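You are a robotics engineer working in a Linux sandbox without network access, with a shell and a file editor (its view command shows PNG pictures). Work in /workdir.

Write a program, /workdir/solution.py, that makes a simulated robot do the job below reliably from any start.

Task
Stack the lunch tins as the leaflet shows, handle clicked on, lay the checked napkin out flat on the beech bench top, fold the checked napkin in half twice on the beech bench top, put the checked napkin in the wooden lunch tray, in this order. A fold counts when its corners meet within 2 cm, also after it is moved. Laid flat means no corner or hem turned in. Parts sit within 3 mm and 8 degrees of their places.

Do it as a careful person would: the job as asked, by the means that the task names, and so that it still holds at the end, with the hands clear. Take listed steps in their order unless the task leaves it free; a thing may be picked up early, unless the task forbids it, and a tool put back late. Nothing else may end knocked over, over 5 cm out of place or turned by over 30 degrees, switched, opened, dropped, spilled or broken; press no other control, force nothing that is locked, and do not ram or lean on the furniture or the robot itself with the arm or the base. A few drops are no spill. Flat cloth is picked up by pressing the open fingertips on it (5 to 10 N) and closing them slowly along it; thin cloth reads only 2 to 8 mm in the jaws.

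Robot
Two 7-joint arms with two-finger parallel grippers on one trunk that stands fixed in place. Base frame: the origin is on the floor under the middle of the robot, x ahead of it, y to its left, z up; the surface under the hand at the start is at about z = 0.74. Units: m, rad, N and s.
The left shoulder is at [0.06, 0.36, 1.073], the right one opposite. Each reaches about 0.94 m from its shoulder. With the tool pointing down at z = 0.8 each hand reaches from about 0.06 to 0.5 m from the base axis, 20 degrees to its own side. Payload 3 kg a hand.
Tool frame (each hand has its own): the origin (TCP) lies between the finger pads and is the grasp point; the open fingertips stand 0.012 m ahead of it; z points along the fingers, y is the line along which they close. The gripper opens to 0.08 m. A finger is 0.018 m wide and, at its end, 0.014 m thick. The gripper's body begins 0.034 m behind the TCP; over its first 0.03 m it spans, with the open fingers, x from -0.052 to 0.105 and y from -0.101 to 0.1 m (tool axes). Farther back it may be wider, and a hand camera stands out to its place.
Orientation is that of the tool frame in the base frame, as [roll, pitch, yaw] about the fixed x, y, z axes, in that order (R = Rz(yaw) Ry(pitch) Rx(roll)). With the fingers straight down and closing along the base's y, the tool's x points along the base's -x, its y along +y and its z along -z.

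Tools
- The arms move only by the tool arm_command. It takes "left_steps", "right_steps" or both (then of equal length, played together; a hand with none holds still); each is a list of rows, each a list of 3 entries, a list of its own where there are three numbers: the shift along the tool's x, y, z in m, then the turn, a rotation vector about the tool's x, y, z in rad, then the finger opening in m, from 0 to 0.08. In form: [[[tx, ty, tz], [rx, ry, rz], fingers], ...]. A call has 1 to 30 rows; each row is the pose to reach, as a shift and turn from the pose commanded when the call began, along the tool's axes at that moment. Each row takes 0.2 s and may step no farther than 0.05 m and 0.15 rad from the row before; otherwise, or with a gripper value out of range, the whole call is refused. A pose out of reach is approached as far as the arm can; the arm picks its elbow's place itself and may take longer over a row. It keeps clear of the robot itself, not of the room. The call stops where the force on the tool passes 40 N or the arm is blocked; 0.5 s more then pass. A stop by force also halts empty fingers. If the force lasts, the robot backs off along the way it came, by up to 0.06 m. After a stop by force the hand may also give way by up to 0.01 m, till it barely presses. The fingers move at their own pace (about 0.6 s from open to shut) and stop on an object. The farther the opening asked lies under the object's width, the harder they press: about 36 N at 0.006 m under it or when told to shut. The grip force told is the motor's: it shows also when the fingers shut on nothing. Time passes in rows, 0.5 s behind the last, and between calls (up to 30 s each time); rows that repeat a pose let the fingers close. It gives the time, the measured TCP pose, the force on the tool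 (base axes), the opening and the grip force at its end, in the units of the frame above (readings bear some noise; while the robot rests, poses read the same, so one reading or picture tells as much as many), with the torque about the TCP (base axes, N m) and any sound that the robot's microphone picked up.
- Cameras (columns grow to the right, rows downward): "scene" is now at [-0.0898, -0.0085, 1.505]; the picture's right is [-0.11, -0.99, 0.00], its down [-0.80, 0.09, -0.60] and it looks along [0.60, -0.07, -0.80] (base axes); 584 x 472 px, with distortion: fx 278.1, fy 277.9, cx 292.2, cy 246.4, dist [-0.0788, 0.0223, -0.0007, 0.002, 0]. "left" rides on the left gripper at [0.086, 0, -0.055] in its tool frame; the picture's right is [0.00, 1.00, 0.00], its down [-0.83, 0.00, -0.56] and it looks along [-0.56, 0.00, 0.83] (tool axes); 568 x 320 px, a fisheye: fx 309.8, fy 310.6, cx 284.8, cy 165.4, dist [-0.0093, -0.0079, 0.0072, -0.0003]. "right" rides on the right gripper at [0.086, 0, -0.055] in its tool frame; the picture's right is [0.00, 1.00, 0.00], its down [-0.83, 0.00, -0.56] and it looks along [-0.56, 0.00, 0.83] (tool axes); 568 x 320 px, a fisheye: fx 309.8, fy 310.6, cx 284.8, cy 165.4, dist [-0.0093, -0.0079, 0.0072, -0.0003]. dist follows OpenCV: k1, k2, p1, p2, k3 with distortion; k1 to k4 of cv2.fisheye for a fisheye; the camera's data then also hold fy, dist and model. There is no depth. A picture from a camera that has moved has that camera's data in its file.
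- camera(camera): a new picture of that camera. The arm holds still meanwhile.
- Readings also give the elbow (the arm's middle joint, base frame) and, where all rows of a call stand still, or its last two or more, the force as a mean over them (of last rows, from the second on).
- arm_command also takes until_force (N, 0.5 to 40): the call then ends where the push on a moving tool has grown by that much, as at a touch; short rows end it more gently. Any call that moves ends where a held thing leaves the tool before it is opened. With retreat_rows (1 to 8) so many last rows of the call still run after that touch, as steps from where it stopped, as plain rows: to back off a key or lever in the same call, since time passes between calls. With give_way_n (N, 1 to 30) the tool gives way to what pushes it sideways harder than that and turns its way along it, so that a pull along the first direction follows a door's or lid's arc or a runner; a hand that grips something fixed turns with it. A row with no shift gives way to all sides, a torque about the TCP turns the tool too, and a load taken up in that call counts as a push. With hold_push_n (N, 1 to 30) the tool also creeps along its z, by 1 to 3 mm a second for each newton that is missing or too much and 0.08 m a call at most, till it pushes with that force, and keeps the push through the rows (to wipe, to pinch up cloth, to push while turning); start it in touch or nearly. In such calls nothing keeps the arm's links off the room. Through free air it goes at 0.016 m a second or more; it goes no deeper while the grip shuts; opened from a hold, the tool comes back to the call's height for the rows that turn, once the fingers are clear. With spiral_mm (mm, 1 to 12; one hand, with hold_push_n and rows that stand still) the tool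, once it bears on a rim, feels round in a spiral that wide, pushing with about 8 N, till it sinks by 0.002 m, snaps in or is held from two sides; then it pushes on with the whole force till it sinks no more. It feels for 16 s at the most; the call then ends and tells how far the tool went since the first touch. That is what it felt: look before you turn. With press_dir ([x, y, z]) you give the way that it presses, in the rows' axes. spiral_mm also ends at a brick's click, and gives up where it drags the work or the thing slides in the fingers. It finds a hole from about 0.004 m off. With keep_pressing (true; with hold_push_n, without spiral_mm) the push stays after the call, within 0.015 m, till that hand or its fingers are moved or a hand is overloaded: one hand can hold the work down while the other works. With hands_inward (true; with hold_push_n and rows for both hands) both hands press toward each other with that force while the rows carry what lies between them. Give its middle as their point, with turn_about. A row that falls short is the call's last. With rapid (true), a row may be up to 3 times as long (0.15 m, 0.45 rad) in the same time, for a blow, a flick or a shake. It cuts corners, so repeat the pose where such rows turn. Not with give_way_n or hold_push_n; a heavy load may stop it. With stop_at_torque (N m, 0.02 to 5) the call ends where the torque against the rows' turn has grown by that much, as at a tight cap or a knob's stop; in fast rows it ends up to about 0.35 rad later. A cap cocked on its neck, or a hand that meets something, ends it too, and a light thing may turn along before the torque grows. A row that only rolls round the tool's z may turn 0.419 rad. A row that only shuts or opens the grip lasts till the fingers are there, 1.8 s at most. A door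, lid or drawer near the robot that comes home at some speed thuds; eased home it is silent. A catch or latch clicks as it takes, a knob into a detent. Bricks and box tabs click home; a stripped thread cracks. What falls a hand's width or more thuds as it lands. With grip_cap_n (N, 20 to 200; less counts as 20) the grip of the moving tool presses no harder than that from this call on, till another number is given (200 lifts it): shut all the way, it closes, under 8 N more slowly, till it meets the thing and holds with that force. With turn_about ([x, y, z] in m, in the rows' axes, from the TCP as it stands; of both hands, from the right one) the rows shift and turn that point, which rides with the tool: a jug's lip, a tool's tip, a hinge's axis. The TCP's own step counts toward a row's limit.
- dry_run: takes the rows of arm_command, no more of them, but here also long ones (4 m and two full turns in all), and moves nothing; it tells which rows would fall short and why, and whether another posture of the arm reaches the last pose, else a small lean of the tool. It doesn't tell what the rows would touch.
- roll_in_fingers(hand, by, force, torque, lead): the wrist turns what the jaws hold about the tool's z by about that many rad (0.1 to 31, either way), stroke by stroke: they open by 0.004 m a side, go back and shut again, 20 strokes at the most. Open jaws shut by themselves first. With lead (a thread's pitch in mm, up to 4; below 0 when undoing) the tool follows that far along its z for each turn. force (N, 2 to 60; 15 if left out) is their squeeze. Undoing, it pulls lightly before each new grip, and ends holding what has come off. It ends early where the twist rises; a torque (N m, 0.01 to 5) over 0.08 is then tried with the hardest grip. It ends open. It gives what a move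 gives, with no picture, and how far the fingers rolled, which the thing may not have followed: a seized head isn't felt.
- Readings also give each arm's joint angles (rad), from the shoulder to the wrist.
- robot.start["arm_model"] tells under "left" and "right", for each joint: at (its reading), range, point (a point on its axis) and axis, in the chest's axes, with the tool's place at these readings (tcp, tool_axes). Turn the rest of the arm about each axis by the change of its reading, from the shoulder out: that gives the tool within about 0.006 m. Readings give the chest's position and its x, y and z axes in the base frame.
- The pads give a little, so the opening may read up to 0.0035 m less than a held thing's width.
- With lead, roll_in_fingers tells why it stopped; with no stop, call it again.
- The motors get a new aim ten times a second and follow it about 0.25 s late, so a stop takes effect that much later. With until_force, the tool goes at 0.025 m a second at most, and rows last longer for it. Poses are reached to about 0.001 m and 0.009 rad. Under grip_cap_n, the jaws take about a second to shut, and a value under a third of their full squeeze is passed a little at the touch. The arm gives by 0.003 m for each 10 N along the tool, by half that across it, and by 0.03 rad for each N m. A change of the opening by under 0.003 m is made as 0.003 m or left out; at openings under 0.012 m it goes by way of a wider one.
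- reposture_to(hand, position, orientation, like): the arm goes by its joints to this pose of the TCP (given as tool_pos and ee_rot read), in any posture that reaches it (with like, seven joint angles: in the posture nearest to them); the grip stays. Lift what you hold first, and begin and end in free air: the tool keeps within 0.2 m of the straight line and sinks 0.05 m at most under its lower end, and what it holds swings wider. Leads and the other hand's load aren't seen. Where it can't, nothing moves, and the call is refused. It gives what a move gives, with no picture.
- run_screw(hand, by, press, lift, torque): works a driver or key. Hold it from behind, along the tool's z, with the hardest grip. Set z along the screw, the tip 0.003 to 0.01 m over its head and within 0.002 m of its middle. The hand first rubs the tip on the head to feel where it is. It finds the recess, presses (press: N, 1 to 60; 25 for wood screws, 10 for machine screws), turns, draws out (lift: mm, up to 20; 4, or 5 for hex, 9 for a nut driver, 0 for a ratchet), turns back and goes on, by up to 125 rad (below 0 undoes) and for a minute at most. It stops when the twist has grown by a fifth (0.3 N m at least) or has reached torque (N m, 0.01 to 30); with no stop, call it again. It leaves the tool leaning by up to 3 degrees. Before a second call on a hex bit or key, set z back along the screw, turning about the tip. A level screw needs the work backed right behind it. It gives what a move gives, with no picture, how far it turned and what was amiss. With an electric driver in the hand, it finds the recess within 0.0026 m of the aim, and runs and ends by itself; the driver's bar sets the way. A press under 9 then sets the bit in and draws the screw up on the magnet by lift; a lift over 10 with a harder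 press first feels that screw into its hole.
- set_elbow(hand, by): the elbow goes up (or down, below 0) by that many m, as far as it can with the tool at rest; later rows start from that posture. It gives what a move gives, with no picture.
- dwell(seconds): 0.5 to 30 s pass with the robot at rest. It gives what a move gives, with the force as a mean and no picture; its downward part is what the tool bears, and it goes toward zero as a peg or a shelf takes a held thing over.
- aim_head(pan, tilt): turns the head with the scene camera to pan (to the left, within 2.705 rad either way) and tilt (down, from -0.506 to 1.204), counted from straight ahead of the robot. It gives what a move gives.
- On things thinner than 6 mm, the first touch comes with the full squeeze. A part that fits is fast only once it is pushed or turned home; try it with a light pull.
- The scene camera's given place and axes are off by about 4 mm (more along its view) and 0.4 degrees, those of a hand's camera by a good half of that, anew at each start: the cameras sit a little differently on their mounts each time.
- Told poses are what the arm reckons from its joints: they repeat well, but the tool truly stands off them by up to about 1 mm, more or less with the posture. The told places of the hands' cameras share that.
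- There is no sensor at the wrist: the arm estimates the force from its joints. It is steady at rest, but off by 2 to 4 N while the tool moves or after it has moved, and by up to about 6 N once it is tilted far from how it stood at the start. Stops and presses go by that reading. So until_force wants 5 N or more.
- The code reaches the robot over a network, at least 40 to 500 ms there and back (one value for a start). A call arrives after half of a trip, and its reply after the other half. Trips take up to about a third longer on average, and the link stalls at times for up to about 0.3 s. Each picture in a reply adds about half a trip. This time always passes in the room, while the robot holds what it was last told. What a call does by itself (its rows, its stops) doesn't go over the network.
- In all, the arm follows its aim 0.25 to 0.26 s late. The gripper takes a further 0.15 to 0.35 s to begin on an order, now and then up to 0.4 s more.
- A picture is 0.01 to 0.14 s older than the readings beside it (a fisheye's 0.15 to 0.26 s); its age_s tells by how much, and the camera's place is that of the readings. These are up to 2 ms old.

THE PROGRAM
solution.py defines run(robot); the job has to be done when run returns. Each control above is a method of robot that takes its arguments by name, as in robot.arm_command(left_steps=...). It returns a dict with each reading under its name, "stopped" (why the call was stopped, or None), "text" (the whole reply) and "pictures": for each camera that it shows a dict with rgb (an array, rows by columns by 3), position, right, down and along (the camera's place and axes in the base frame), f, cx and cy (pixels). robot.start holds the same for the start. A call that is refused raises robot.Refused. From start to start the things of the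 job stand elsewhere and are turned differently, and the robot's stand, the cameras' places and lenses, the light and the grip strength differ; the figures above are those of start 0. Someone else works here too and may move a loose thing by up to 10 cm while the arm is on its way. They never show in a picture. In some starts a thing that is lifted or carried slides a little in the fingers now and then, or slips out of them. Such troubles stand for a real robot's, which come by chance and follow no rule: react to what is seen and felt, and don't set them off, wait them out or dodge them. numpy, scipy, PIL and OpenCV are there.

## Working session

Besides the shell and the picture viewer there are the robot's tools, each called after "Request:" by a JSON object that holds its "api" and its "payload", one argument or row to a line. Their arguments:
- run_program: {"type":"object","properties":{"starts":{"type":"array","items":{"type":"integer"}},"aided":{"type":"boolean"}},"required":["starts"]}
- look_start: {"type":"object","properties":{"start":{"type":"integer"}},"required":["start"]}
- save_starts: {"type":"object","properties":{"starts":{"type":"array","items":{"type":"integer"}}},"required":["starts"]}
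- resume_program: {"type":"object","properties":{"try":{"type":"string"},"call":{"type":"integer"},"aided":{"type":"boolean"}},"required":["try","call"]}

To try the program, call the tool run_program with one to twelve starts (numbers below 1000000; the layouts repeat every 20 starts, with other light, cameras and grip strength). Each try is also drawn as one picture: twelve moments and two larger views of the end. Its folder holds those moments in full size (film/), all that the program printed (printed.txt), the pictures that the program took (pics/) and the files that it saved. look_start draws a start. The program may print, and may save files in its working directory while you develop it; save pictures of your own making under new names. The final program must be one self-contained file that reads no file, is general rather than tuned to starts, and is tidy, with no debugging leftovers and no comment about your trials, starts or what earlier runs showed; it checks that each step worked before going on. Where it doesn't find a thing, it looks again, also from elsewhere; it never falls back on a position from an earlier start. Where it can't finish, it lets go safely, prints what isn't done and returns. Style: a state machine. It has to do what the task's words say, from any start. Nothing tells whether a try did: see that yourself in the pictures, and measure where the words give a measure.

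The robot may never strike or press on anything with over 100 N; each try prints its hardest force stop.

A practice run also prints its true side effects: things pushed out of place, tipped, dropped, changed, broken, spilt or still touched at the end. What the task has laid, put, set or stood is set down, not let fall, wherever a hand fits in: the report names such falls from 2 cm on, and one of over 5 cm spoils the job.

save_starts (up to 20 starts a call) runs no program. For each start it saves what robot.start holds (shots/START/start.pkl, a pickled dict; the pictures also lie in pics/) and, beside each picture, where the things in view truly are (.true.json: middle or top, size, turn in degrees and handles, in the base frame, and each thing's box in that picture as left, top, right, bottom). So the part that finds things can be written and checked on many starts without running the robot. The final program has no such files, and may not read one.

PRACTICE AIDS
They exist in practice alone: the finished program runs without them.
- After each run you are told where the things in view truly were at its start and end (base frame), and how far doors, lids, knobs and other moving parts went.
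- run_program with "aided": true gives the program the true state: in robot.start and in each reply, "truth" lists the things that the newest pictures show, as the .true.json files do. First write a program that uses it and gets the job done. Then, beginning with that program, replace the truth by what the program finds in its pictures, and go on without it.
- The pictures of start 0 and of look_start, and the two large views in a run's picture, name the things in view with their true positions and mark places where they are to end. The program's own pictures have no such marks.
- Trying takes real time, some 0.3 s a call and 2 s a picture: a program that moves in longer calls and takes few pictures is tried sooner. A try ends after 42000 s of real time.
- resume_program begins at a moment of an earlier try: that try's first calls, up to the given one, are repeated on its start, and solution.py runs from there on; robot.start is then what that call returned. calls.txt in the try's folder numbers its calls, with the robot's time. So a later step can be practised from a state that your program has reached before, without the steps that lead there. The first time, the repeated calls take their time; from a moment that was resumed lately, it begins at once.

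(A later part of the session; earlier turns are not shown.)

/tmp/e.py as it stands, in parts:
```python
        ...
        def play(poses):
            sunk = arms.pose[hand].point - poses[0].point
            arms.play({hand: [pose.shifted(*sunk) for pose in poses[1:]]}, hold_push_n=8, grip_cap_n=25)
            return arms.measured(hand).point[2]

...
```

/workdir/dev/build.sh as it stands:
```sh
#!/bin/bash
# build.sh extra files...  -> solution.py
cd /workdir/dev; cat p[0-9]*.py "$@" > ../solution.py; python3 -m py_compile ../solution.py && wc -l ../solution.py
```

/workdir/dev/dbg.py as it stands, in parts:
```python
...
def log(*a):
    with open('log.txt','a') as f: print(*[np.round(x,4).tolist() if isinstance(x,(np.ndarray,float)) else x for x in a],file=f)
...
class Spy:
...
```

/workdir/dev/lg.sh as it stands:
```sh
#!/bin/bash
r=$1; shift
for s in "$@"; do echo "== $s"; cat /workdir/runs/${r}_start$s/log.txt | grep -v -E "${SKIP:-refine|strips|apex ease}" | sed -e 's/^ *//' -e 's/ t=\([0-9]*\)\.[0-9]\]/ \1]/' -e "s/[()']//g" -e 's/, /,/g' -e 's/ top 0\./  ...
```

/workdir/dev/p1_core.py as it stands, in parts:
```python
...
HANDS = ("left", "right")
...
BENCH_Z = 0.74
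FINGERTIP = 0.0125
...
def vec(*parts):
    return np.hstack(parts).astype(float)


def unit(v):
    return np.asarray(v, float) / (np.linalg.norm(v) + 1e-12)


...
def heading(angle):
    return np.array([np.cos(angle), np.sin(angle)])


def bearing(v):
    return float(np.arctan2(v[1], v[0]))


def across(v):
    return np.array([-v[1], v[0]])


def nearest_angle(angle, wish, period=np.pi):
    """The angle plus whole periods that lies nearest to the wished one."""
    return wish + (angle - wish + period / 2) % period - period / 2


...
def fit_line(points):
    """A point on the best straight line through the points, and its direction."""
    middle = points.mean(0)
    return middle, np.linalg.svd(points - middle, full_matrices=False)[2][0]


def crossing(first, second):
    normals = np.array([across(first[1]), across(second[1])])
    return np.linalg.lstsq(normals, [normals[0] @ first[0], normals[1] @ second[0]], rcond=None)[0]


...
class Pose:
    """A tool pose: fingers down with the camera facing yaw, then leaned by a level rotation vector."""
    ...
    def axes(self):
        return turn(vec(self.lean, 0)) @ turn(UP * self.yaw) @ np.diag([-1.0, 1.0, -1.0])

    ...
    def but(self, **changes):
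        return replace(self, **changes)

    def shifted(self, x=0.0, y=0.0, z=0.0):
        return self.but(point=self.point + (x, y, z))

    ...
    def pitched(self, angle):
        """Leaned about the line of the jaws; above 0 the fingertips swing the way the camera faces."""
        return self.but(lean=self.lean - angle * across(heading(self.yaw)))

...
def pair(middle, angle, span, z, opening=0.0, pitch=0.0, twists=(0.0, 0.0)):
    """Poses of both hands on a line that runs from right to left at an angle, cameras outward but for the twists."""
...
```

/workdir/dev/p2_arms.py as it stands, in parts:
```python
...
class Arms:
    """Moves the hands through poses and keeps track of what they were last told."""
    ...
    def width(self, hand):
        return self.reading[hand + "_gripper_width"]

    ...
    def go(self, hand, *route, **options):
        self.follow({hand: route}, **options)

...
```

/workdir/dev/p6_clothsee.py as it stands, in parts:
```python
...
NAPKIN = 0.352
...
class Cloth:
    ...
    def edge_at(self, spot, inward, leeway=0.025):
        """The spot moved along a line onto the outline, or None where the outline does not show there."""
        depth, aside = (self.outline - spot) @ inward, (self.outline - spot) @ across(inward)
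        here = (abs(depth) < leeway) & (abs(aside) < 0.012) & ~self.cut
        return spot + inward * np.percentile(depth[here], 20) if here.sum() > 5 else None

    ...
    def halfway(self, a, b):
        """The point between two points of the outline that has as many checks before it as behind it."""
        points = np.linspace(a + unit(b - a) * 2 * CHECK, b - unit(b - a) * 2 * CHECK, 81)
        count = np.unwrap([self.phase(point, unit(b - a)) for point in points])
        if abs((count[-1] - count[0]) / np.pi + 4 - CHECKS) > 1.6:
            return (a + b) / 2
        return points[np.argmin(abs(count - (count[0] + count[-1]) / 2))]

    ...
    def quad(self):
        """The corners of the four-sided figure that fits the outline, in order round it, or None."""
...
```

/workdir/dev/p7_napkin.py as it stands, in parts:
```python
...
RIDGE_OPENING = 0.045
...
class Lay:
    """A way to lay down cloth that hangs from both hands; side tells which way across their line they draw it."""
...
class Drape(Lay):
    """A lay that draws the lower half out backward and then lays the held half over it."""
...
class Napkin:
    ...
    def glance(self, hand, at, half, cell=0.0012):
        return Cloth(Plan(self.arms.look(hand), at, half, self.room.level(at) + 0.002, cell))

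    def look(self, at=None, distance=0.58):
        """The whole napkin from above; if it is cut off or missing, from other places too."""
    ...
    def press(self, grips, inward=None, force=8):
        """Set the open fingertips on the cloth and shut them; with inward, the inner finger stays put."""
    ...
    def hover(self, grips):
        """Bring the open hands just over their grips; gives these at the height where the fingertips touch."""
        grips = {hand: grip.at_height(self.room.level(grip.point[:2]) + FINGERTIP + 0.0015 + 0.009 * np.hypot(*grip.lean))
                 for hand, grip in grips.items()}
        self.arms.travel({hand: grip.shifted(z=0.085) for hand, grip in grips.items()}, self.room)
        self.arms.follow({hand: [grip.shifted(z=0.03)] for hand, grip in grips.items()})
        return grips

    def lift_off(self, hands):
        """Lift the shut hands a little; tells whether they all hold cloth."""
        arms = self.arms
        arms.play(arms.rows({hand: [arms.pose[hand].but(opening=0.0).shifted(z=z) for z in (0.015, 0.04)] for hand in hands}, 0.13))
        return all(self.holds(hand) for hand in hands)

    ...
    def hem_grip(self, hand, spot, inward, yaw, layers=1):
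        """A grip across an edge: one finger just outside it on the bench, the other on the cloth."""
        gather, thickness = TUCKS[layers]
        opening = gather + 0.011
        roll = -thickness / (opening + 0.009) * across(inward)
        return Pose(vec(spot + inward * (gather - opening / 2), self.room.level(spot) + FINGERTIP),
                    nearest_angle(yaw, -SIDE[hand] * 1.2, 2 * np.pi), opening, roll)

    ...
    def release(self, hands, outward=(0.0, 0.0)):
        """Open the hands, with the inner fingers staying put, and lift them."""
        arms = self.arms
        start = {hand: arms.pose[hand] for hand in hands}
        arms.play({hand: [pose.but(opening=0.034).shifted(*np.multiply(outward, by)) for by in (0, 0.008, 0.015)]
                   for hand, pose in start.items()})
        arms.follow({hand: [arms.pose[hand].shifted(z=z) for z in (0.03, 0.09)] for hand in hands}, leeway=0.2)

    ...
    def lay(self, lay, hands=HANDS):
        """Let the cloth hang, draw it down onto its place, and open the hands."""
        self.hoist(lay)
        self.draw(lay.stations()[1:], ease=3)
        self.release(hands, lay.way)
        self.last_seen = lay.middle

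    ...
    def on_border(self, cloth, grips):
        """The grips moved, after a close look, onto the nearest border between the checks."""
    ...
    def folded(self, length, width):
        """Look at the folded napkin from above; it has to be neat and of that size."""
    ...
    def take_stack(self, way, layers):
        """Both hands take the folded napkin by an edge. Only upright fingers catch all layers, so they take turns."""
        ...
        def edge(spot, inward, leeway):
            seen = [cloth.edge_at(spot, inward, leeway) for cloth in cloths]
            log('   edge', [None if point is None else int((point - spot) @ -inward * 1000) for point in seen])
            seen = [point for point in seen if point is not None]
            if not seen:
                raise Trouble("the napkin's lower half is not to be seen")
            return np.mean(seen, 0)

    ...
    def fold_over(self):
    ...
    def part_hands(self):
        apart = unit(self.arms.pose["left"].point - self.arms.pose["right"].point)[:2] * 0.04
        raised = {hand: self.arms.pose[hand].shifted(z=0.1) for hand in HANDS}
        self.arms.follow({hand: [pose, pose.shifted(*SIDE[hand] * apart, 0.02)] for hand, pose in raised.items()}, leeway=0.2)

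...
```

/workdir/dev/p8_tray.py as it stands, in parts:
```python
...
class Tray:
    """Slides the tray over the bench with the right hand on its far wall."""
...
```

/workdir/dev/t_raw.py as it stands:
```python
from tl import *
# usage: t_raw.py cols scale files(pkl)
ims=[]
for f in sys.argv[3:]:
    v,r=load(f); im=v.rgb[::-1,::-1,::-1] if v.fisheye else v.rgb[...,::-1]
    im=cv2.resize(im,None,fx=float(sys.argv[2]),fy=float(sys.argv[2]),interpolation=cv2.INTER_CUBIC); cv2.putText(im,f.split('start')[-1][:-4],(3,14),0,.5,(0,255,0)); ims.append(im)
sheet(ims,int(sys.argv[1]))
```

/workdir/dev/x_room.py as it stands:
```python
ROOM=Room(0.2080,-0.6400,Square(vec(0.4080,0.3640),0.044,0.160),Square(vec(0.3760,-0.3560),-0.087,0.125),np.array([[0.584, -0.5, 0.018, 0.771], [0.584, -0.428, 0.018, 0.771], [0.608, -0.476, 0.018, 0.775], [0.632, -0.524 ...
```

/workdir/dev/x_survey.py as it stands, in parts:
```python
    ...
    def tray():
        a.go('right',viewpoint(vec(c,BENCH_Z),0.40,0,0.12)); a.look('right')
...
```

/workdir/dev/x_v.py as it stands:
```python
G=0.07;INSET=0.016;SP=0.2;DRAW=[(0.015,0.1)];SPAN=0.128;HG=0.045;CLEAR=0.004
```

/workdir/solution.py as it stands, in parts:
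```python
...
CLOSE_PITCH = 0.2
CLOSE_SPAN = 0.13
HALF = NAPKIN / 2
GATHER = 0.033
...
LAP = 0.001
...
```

```bash
cd /workdir/dev; cat > x_46.py <<'E'
class TNapkin(Napkin):
    def plan_strip(s): pass
    def plan_drape(s): return Drape(vec(0.53,-0.08),np.pi/2,1,CLOSE_SPAN,HALF-GATHER,CLOSE_PITCH,drop=DROP)
    def spy(s): s.arms.look('left'); s.arms.look('right')
    def hoist(s,lay):
        super().hoist(lay)
        s.hung()
    def hung(s): s.arms.look('scene')
def run(robot):
    r=Spy(robot); r.cloth=1; arms=Arms(r); room=ROOM
    k=TNapkin(arms,room); tray=Tray(arms,room); room.tray=tray.parking
    k.hems_hand='left'; k.last_seen=vec(.565,-.12)
    k.folded(NAPKIN,HALF)
    if k.take_stack(heading(np.radians(150)),2):
        with suppress(Trouble): k.fold_over()
E
./build.sh dbg.py x_room.py x_46.py
```

```text
2083 ../solution.py
```

Request:
{"api": "resume_program", "payload": {
  "try": "029_start10",
  "call": 65,
  "aided": true
}}

```text
start 10: the program ran to its end; ended at 169 s after 31 calls; force stops 0; side effects: none; picture: runs/046_start10/film.png
truly, at the start (base frame, m): green lunch carrier middle [0.339, 0.278, 0.831], turned -87.0 degrees; yellow enamel tin middle [0.305, 0.441, 0.774], turned -87.0 degrees; red enamel tin middle [0.435, 0.448, 0.774], turned -87.0 degrees; white enamel lid middle [0.468, 0.285, 0.767], turned -87.0 degrees; wooden carrier handle middle [0.554, 0.426, 0.76], turned -92.0 degrees; checked napkin middle [0.44, -0.031, 0.77], its own corners [[0.474, -0.049, 0.741], [0.427, -0.156, 0.741], [0.501, -0.035, 0.786], [0.366, 0.106, 0.768]], 20% lying open; beech bench top top [0.58, -0.03, 0.74], turned -90.0 degrees; lunch tray top [0.359, -0.342, 0.745], turned -98.0 degrees; brown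 prep board middle [0.404, 0.364, 0.746], turned -87.0 degrees; lunch tins leaflet middle [0.776, 0.318, 0.873], turned -79.0 degrees; wooden lunch tray middle [0.359, -0.342, 0.755], turned -98.0 degrees; oblong dish middle [0.61, -0.46, 0.75], turned -90.0 degrees; olive soap middle [0.69, -0.46, 0.754], turned -90.0 degrees
truly, at the end (base frame, m): green lunch carrier middle [0.339, 0.278, 0.831], turned -87.0 degrees; yellow enamel tin middle [0.305, 0.441, 0.774], turned -87.0 degrees; red enamel tin middle [0.435, 0.448, 0.774], turned -87.0 degrees; white enamel lid middle [0.468, 0.285, 0.767], turned -87.0 degrees; wooden carrier handle middle [0.554, 0.426, 0.76], turned -92.0 degrees; checked napkin middle [0.558, -0.099, 0.75], its own corners [[0.47, -0.038, 0.741], [0.461, -0.025, 0.741], [0.491, -0.033, 0.754], [0.475, -0.025, 0.742]], 24% lying open; beech bench top top [0.58, -0.03, 0.74], turned -90.0 degrees; lunch tray top [0.393, -0.502, 0.745], turned -90.0 degrees; brown prep board middle [0.404, 0.364, 0.746], turned -87.0 degrees; lunch tins leaflet middle [0.776, 0.318, 0.873], turned -79.0 degrees; oblong dish middle [0.61, -0.46, 0.75], turned -90.0 degrees; olive soap middle [0.69, -0.46, 0.754], turned -90.0 degrees
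```

```bash
cd /workdir; dev/lg.sh 046 10; cd dev; python3 t_raw.py 3 0.6 $(ls ../runs/046_start10/*.pkl | tail -10)
```

```text
== 10
berth [0.435,-0.38] 0.0 0.0149
[2 129] folded open 0.50 ^759 [[759,-118,2],[761,-124,2],[455,43,0],[453,53,1]] P6,10
folded [-1,1,2,-8] 0.9851
[4 133] close_look open 0.50 ^759 [[759,-118,2],[761,-124,2],[455,43,0],[453,53,1]] P6,10
[9 t=140] press [l,2.9,13.8,8]
[11 141] left_behind open 0.47 ^780 [[755,-112,2],[757,-119,3],[479,24,22],[482,30,5]] P7,18
behind left 0.0
[15 t=148] press [r,2.2,13.3,11]
[17 149] left_behind open 0.46 ^780 [[750,-114,2],[751,-121,3],[479,23,21],[483,30,5]] P7,17
behind right 0.0
[20 153] hung open 0.09 top 1.112 [[389,-38,30],[387,-27,29],[371,-5,356],[370,4,341]] P11,17
[22 156] onto_lower_half open 0.25 ^917 [[471,-43,0],[461,-28,0],[646,-4,161],[645,5,146]] P17,18
[23 156] onto_lower_half open 0.25 ^916 [[471,-43,0],[461,-28,0],[646,-3,161],[645,6,146]] P17,18
edge [-21,-21]
edge [-36,-36]
edge [-30,-30]
edge [35,10]
lower [35,-37] 9 169
[25 160] spy open 0.23 ^780 [[472,-40,0],[462,-25,0],[499,-37,19],[497,-28,4]] S43
[26 160] spy open 0.23 ^779 [[472,-40,0],[462,-25,0],[499,-37,19],[497,-28,4]] S43
[31 168] folded open 0.24 ^782 [[470,-38,0],[461,-25,0],[491,-33,13],[475,-25,1]] S33
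folded [0,-1,11,-17] 0.9794
```

View /workdir/dev/a.png

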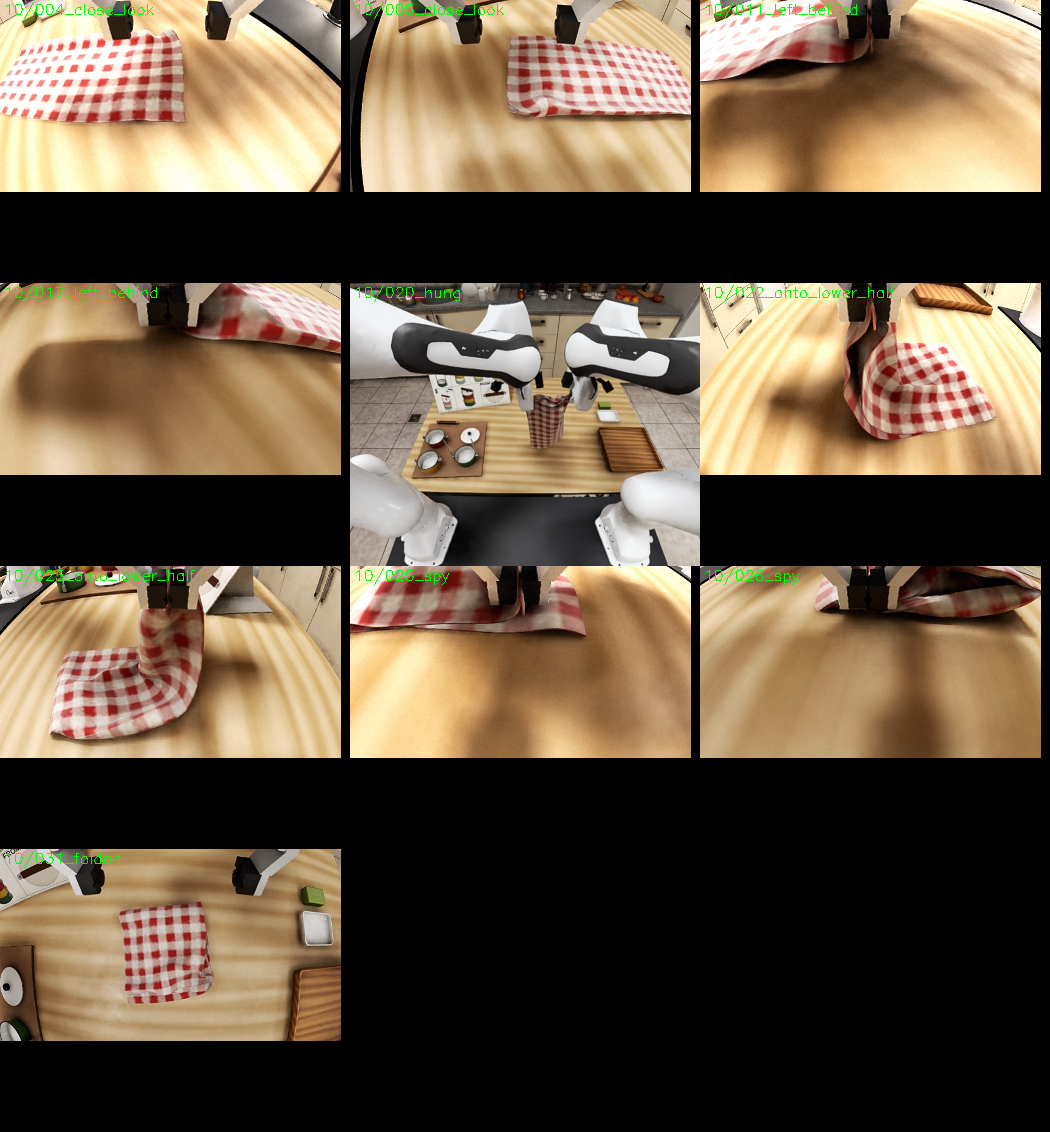

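```bash
cd /workdir/dev; cp p7_napkin.py old_p7_v8.py
cat > x_47.py <<'E'
class TNapkin(Napkin):
    def plan_strip(s): pass
    def plan_drape(s): pass
    def left_behind(s,*a): return False
    def hoist(s,lay):
        super().hoist(lay)
        s.hung()
    def hung(s): s.arms.look('scene')
    def folded(s,a,b):
        look=s.look
        def keep(*x,**k): s.cloth=look(*x,**k); return s.cloth
        s.look=keep
        try: super().folded(a,b)
        finally: del s.look
    def zip(self,cloth):
        arms=self.arms
        spine, hem = sorted((self.quad[:2], self.quad[:1:-1]), key=lambda edge: -edge.mean(0) @ self.to_fold)
        to_spine = across(unit(spine[1] - spine[0])); to_spine *= np.sign(to_spine @ self.to_fold)
        middle = crossing((cloth.halfway(*(0.8 * spine + 0.2 * hem)), to_spine), fit_line(hem))
        grips=pair(middle+to_spine*(0.018+CLOSE_SPAN/2),nearest_angle(bearing(to_spine),np.pi/2),CLOSE_SPAN,BENCH_Z+FINGERTIP,RIDGE_OPENING,CLOSE_PITCH)
        grips = self.on_border(cloth, grips)
        H,S = sorted(HANDS, key=lambda hand: grips[hand].point[:2] @ to_spine)
        m=grips[H].point[:2]-to_spine*0.018
        e=self.glance(H,m,0.09,0.0008).edge_at(m,to_spine); log('hem',m,e); m=e
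        arms.go(S,arms.pose[S].shifted(*to_spine*0.08,0.02))
        tuck=self.hem_grip(H,m,to_spine,nearest_angle(bearing(across(to_spine)),0),2)
        self.press(self.hover({H:tuck}),to_spine)
        p=arms.pose[H]
        arms.go(H,p.shifted(z=0.012),p.shifted(*-to_spine*OUT,LIFT),speed=0.08); arms.look(H); arms.look(S)
        self.release([H],-to_spine); arms.look(H)
        h=Pose(vec(m+to_spine*DEPTH,0.8),grips[H].yaw,HG).pitched(HP)
        h=h.shifted(z=BENCH_Z+CLEAR-h.lowest)
        arms.go(H,h.shifted(z=0.06)); arms.look(H)
        arms.go(H,h.shifted(z=0.02),h,ease=3); arms.look(H)
        arms.play({H:[h.but(opening=0.0)]},grip_cap_n=25); log('jaws',arms.width(H)*1000); arms.look(H)
        arms.go(H,arms.pose[H].shifted(z=0.005).pitched(CLOSE_PITCH-HP))
        s=grips[S].but(point=vec(m+to_spine*(DEPTH+CLOSE_SPAN),0.76))
        self.press(self.hover({S:s}),force=10)
        self.lift_off(HANDS); arms.look(H); arms.look(S)
def run(robot):
    r=Spy(robot); r.cloth=1; arms=Arms(r); room=ROOM
    k=TNapkin(arms,room); tray=Tray(arms,room); room.tray=tray.parking
    k.to_fold=across(heading(np.radians(150))); k.last_seen=vec(.565,-.12)
    k.folded(NAPKIN,HALF); lay=Lay(vec(0.55,-0.06),np.pi/2,1,CLOSE_SPAN,0.153,CLOSE_PITCH,0.1)
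    k.zip(k.cloth)
    k.lay(lay); k.part_hands()
    with suppress(Trouble): k.folded(HALF,HALF)
E
echo "LIFT=0.032;OUT=0.008;DEPTH=0.02;HG=0.07;HP=0.2;CLEAR=0.007" > x_v.py; ./build.sh dbg.py x_room.py x_v.py x_47.py
```

```text
2116 ../solution.py
```

Request:
{"api": "resume_program", "payload": {
  "try": "029_start10",
  "call": 65,
  "aided": true
}}

```text
start 10: the program crashed; ended at 171 s after 34 calls; force stops 0; side effects: lunch napkin is still touched; picture: runs/047_start10/film.png
truly, at the start (base frame, m): green lunch carrier middle [0.339, 0.278, 0.831], turned -87.0 degrees; yellow enamel tin middle [0.305, 0.441, 0.774], turned -87.0 degrees; red enamel tin middle [0.435, 0.448, 0.774], turned -87.0 degrees; white enamel lid middle [0.468, 0.285, 0.767], turned -87.0 degrees; wooden carrier handle middle [0.554, 0.426, 0.76], turned -92.0 degrees; checked napkin middle [0.44, -0.031, 0.77], its own corners [[0.474, -0.049, 0.741], [0.427, -0.156, 0.741], [0.501, -0.035, 0.786], [0.366, 0.106, 0.768]], 20% lying open; beech bench top top [0.58, -0.03, 0.74], turned -90.0 degrees; lunch tray top [0.359, -0.342, 0.745], turned -98.0 degrees; brown prep board middle [0.404, 0.364, 0.746], turned -87.0 degrees; lunch tins leaflet middle [0.776, 0.318, 0.873], turned -79.0 degrees; wooden lunch tray middle [0.359, -0.342, 0.755], turned -98.0 degrees; oblong dish middle [0.61, -0.46, 0.75], turned -90.0 degrees; olive soap middle [0.69, -0.46, 0.754], turned -90.0 degrees
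truly, at the end (base frame, m): green lunch carrier middle [0.339, 0.278, 0.831], turned -87.0 degrees; yellow enamel tin middle [0.305, 0.441, 0.774], turned -87.0 degrees; red enamel tin middle [0.435, 0.448, 0.774], turned -87.0 degrees; white enamel lid middle [0.468, 0.285, 0.767], turned -87.0 degrees; wooden carrier handle middle [0.554, 0.426, 0.76], turned -92.0 degrees; checked napkin middle [0.593, -0.094, 0.748], its own corners [[0.681, 0.024, 0.741], [0.699, -0.214, 0.749], [0.609, -0.147, 0.741], [0.645, 0.036, 0.741]], 34% lying open; beech bench top top [0.58, -0.03, 0.74], turned -90.0 degrees; lunch tray top [0.393, -0.502, 0.745], turned -90.0 degrees; oblong dish middle [0.61, -0.46, 0.75], turned -90.0 degrees; brown prep board middle [0.404, 0.364, 0.746], turned -87.0 degrees; wooden lunch tray middle [0.393, -0.502, 0.755], turned -90.0 degrees; olive soap middle [0.69, -0.46, 0.754], turned -90.0 degrees; lunch tins leaflet middle [0.776, 0.318, 0.873], turned -79.0 degrees
Traceback (most recent call last):
  File "solution.py", line 2115, in run
    k.lay(lay); k.part_hands()
    ~~~~~^^^^^
  File "solution.py", line 1510, in lay
    self.draw(lay.stations()[1:], ease=3)
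    ~~~~~~~~~^^^^^^^^^^^^^^^^^^^^^^^^^^^^
  File "solution.py", line 1503, in draw
    self.arms.follow({hand: [poses[hand] for poses in stations] for hand in HANDS}, leeway=0.03, **options)
    ~~~~~~~~~~~~~~~~^^^^^^^^^^^^^^^^^^^^^^^^^^^^^^^^^^^^^^^^^^^^^^^^^^^^^^^^^^^^^^^^^^^^^^^^^^^^^^^^^^^^^^^
  File "solution.py", line 344, in follow
    raise Trouble(stopped)
<run_path>.Trouble: stopped in row 9 (left hand): the held thing left the tool; the commanded pose is now the measured one
```

```bash
cd /workdir; dev/lg.sh 047 10; cd dev; python3 t_raw.py 3 0.65 $(ls ../runs/047_start10/*{zip,folded,keep}.pkl 2>/dev/null| sort | tail -9)
```

```text
== 10
berth [0.435,-0.38] 0.0 0.0149
[2 129] keep open 0.50 ^759 [[759,-118,2],[761,-124,2],[455,43,0],[453,53,1]] P6,10
folded [-1,1,2,-9] 0.9848
[4 133] on_border open 0.50 ^759 [[759,-118,2],[761,-124,2],[455,43,0],[453,53,1]] P6,10
border [-3,-1,-1,-1]
[6 133] zip open 0.50 ^759 [[759,-118,2],[761,-124,2],[455,43,0],[453,53,1]] P6,10
hem [0.6105,-0.0343] [0.6126,-0.0307]
[11 t=144] press [l,1.8,13.7,6]
[13 144] zip open 0.47 ^782 [[756,-99,0],[760,-118,4],[462,46,0],[482,58,0]] P19,23
[17 147] zip open 0.49 ^763 [[756,-99,0],[760,-118,4],[462,46,0],[481,58,0]] P19,22
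[21 152] zip open 0.49 ^758 [[756,-99,0],[760,-118,4],[462,46,0],[477,60,0]] P19,20
jaws 2.2
[23 155] zip open 0.50 ^760 [[756,-99,0],[760,-118,4],[462,46,0],[498,62,0]] P19,39
[28 t=163] press [r,1.4,15.4,14]
[30 165] zip open 0.47 ^794 [[754,-121,4],[752,-143,4],[457,29,0],[511,47,0]] P22,56
[33 168] hung open 0.16 ^929 [[768,3,0],[781,-126,7],[645,-145,0],[747,23,23]] P37,129
[34 170] stopped in row 9 left hand: the held thing left the tool; the commanded pose is now the 
```

View /workdir/dev/a.png

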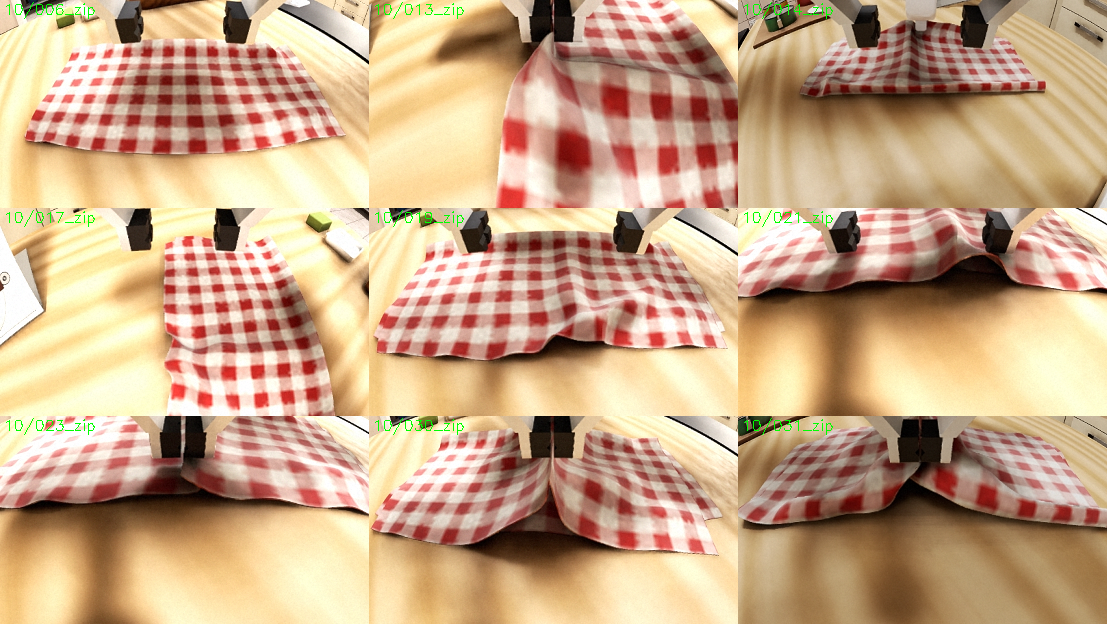

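```bash
cd /workdir/dev
cat > x_48.py <<'E'
class TNapkin(Napkin):
    def plan_strip(s): pass
    def plan_drape(s): pass
    def hoist(s,lay):
        super().hoist(lay)
        s.hung()
    def hung(s): s.arms.look('scene')
    def folded(s,a,b):
        look=s.look
        def keep(*x,**k): s.cloth=look(*x,**k); return s.cloth
        s.look=keep
        try: super().folded(a,b)
        finally: del s.look
    def zip(self,cloth):
        arms=self.arms
        spine, hem = sorted((self.quad[:2], self.quad[:1:-1]), key=lambda edge: -edge.mean(0) @ self.to_fold)
        to_spine = across(unit(spine[1] - spine[0])); to_spine *= np.sign(to_spine @ self.to_fold)
        middle = crossing((cloth.halfway(*(0.8 * spine + 0.2 * hem)), to_spine), fit_line(hem))
        grips=pair(middle+to_spine*(0.018+CLOSE_SPAN/2),nearest_angle(bearing(to_spine),np.pi/2),CLOSE_SPAN,BENCH_Z+FINGERTIP,RIDGE_OPENING,CLOSE_PITCH)
        grips = self.on_border(cloth, grips)
        H,S = sorted(HANDS, key=lambda hand: grips[hand].point[:2] @ to_spine)
        m=grips[H].point[:2]-to_spine*0.018
        e=self.glance(H,m,0.09,0.0008).edge_at(m,to_spine); log('hem',m,e); m=e
        arms.go(S,arms.pose[S].shifted(*to_spine*0.04))
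        def stance(depth,opening,up):
            p=Pose(np.zeros(3),grips[H].yaw,opening).pitched(HP)
            return p.but(point=vec(m+to_spine*(depth+0.009),BENCH_Z+up+0.009*HP)-FINGERTIP*p.axes[:,2])
        self.press(self.hover({H:stance(0.008,G1,0)}))
        p=arms.pose[H]
        arms.go(H,p.shifted(z=0.012),p.shifted(*to_spine*PUSH,0.012),speed=0.06)
        b=self.glance(H,m,0.09,0.0008).edge_at(m,to_spine); b=(b-m)@to_spine if b is not None else 0.005; log('lower hem',b*1000)
        arms.go(H,arms.pose[H].shifted(*to_spine*(b+EXPOSE-PUSH),-0.002),speed=0.06); arms.look(H)
        p=arms.pose[H]
        arms.play({H:[p.but(opening=G2)]*3}); arms.look(H)
        q=p.but(opening=G2).shifted(*to_spine*(LAP-EXPOSE-0.008))
        arms.go(H,q,q.shifted(z=-0.004),speed=0.06); arms.look(H)
        q=arms.pose[H]
        arms.play({H:[q]*6+[q.but(opening=0.0)]},hold_push_n=8,grip_cap_n=25)
        arms.go(H,arms.pose[H].shifted(z=0.009)); arms.look(H)
        s=grips[S].but(point=vec(arms.pose[H].point[:2]+to_spine*CLOSE_SPAN,0.76))
        self.press(self.hover({S:s}),force=10)
        self.lift_off(HANDS); arms.look(H); arms.look(S)
def run(robot):
    r=Spy(robot); r.cloth=1; arms=Arms(r); room=ROOM
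    k=TNapkin(arms,room); tray=Tray(arms,room); room.tray=tray.parking
    k.to_fold=across(heading(np.radians(150))); k.last_seen=vec(.565,-.12)
    k.folded(NAPKIN,HALF); lay=Lay(vec(0.55,-0.06),np.pi/2,1,CLOSE_SPAN,0.153,CLOSE_PITCH,0.1)
    k.zip(k.cloth)
    with suppress(Trouble):
        k.lay(lay); k.part_hands(); k.folded(HALF,HALF)
E
echo "G1=0.036;G2=0.052;HP=0.25;PUSH=0.022;EXPOSE=0.011;LAP=0.002" > x_v.py; ./build.sh dbg.py x_room.py x_v.py x_48.py
```

```text
2119 ../solution.py
```

Request:
{"api": "resume_program", "payload": {
  "try": "029_start10",
  "call": 65,
  "aided": true
}}

```text
start 10: the program ran to its end; ended at 175 s after 39 calls; force stops 0; side effects: none; picture: runs/048_start10/film.png
truly, at the start (base frame, m): green lunch carrier middle [0.339, 0.278, 0.831], turned -87.0 degrees; yellow enamel tin middle [0.305, 0.441, 0.774], turned -87.0 degrees; red enamel tin middle [0.435, 0.448, 0.774], turned -87.0 degrees; white enamel lid middle [0.468, 0.285, 0.767], turned -87.0 degrees; wooden carrier handle middle [0.554, 0.426, 0.76], turned -92.0 degrees; checked napkin middle [0.44, -0.031, 0.77], its own corners [[0.474, -0.049, 0.741], [0.427, -0.156, 0.741], [0.501, -0.035, 0.786], [0.366, 0.106, 0.768]], 20% lying open; beech bench top top [0.58, -0.03, 0.74], turned -90.0 degrees; lunch tray top [0.359, -0.342, 0.745], turned -98.0 degrees; brown prep board middle [0.404, 0.364, 0.746], turned -87.0 degrees; lunch tins leaflet middle [0.776, 0.318, 0.873], turned -79.0 degrees; wooden lunch tray middle [0.359, -0.342, 0.755], turned -98.0 degrees; oblong dish middle [0.61, -0.46, 0.75], turned -90.0 degrees; olive soap middle [0.69, -0.46, 0.754], turned -90.0 degrees
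truly, at the end (base frame, m): green lunch carrier middle [0.339, 0.278, 0.831], turned -87.0 degrees; yellow enamel tin middle [0.305, 0.441, 0.774], turned -87.0 degrees; red enamel tin middle [0.435, 0.448, 0.774], turned -87.0 degrees; white enamel lid middle [0.468, 0.285, 0.767], turned -87.0 degrees; wooden carrier handle middle [0.554, 0.426, 0.76], turned -92.0 degrees; checked napkin middle [0.584, -0.106, 0.75], its own corners [[0.632, 0.027, 0.741], [0.713, -0.176, 0.744], [0.611, -0.179, 0.741], [0.615, 0.033, 0.741]], 33% lying open; beech bench top top [0.58, -0.03, 0.74], turned -90.0 degrees; lunch tray top [0.393, -0.502, 0.745], turned -90.0 degrees; brown prep board middle [0.404, 0.364, 0.746], turned -87.0 degrees; lunch tins leaflet middle [0.776, 0.318, 0.873], turned -79.0 degrees
```

```bash
cd /workdir; dev/lg.sh 048 10; cd dev; python3 t_raw.py 3 0.65 $(ls ../runs/048_start10/*{zip,folded,keep}.pkl 2>/dev/null| sort | tail -9)
```

```text
== 10
berth [0.435,-0.38] 0.0 0.0149
[2 129] keep open 0.50 ^759 [[759,-118,2],[761,-124,2],[455,43,0],[453,53,1]] P6,10
folded [-1,1,3,-8] 0.9875
[4 133] on_border open 0.50 ^759 [[759,-118,2],[761,-124,2],[455,43,0],[453,53,1]] P6,10
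border [-3,-1,-1,-1]
[6 133] zip open 0.50 ^759 [[759,-118,2],[761,-124,2],[455,43,0],[453,53,1]] P6,10
hem [0.6113,-0.035] [0.6136,-0.0312]
[11 t=142] press [l,0.0,15.2,9]
[13 143] zip open 0.49 ^759 [[756,-109,1],[758,-119,3],[463,43,0],[475,55,0]] P10,16
lower hem -1.5035
[17 146] zip open 0.49 ^759 [[756,-110,1],[758,-119,3],[463,43,0],[474,55,0]] P9,16
[19 147] zip open 0.49 ^759 [[756,-110,2],[758,-120,3],[463,43,0],[474,55,0]] P10,16
[20 t=151] press [l,1.8,15.3,7]
[22 152] zip open 0.49 ^772 [[747,-84,2],[757,-119,8],[467,45,0],[502,60,0]] P36,38
[26 t=159] press [r,1.8,15.1,8]
[28 159] zip open 0.46 ^811 [[738,-95,4],[750,-134,9],[459,35,0],[500,50,0]] P41,43
[31 162] hung open 0.13 ^941 [[756,17,28],[752,-184,4],[629,-178,0],[716,22,32]] P40,123
[37 173] keep open 0.33 ^788 [[632,27,0],[713,-176,3],[611,-179,0],[615,33,0]] P18,102
folded [83,15,78,-3] 1.347
```

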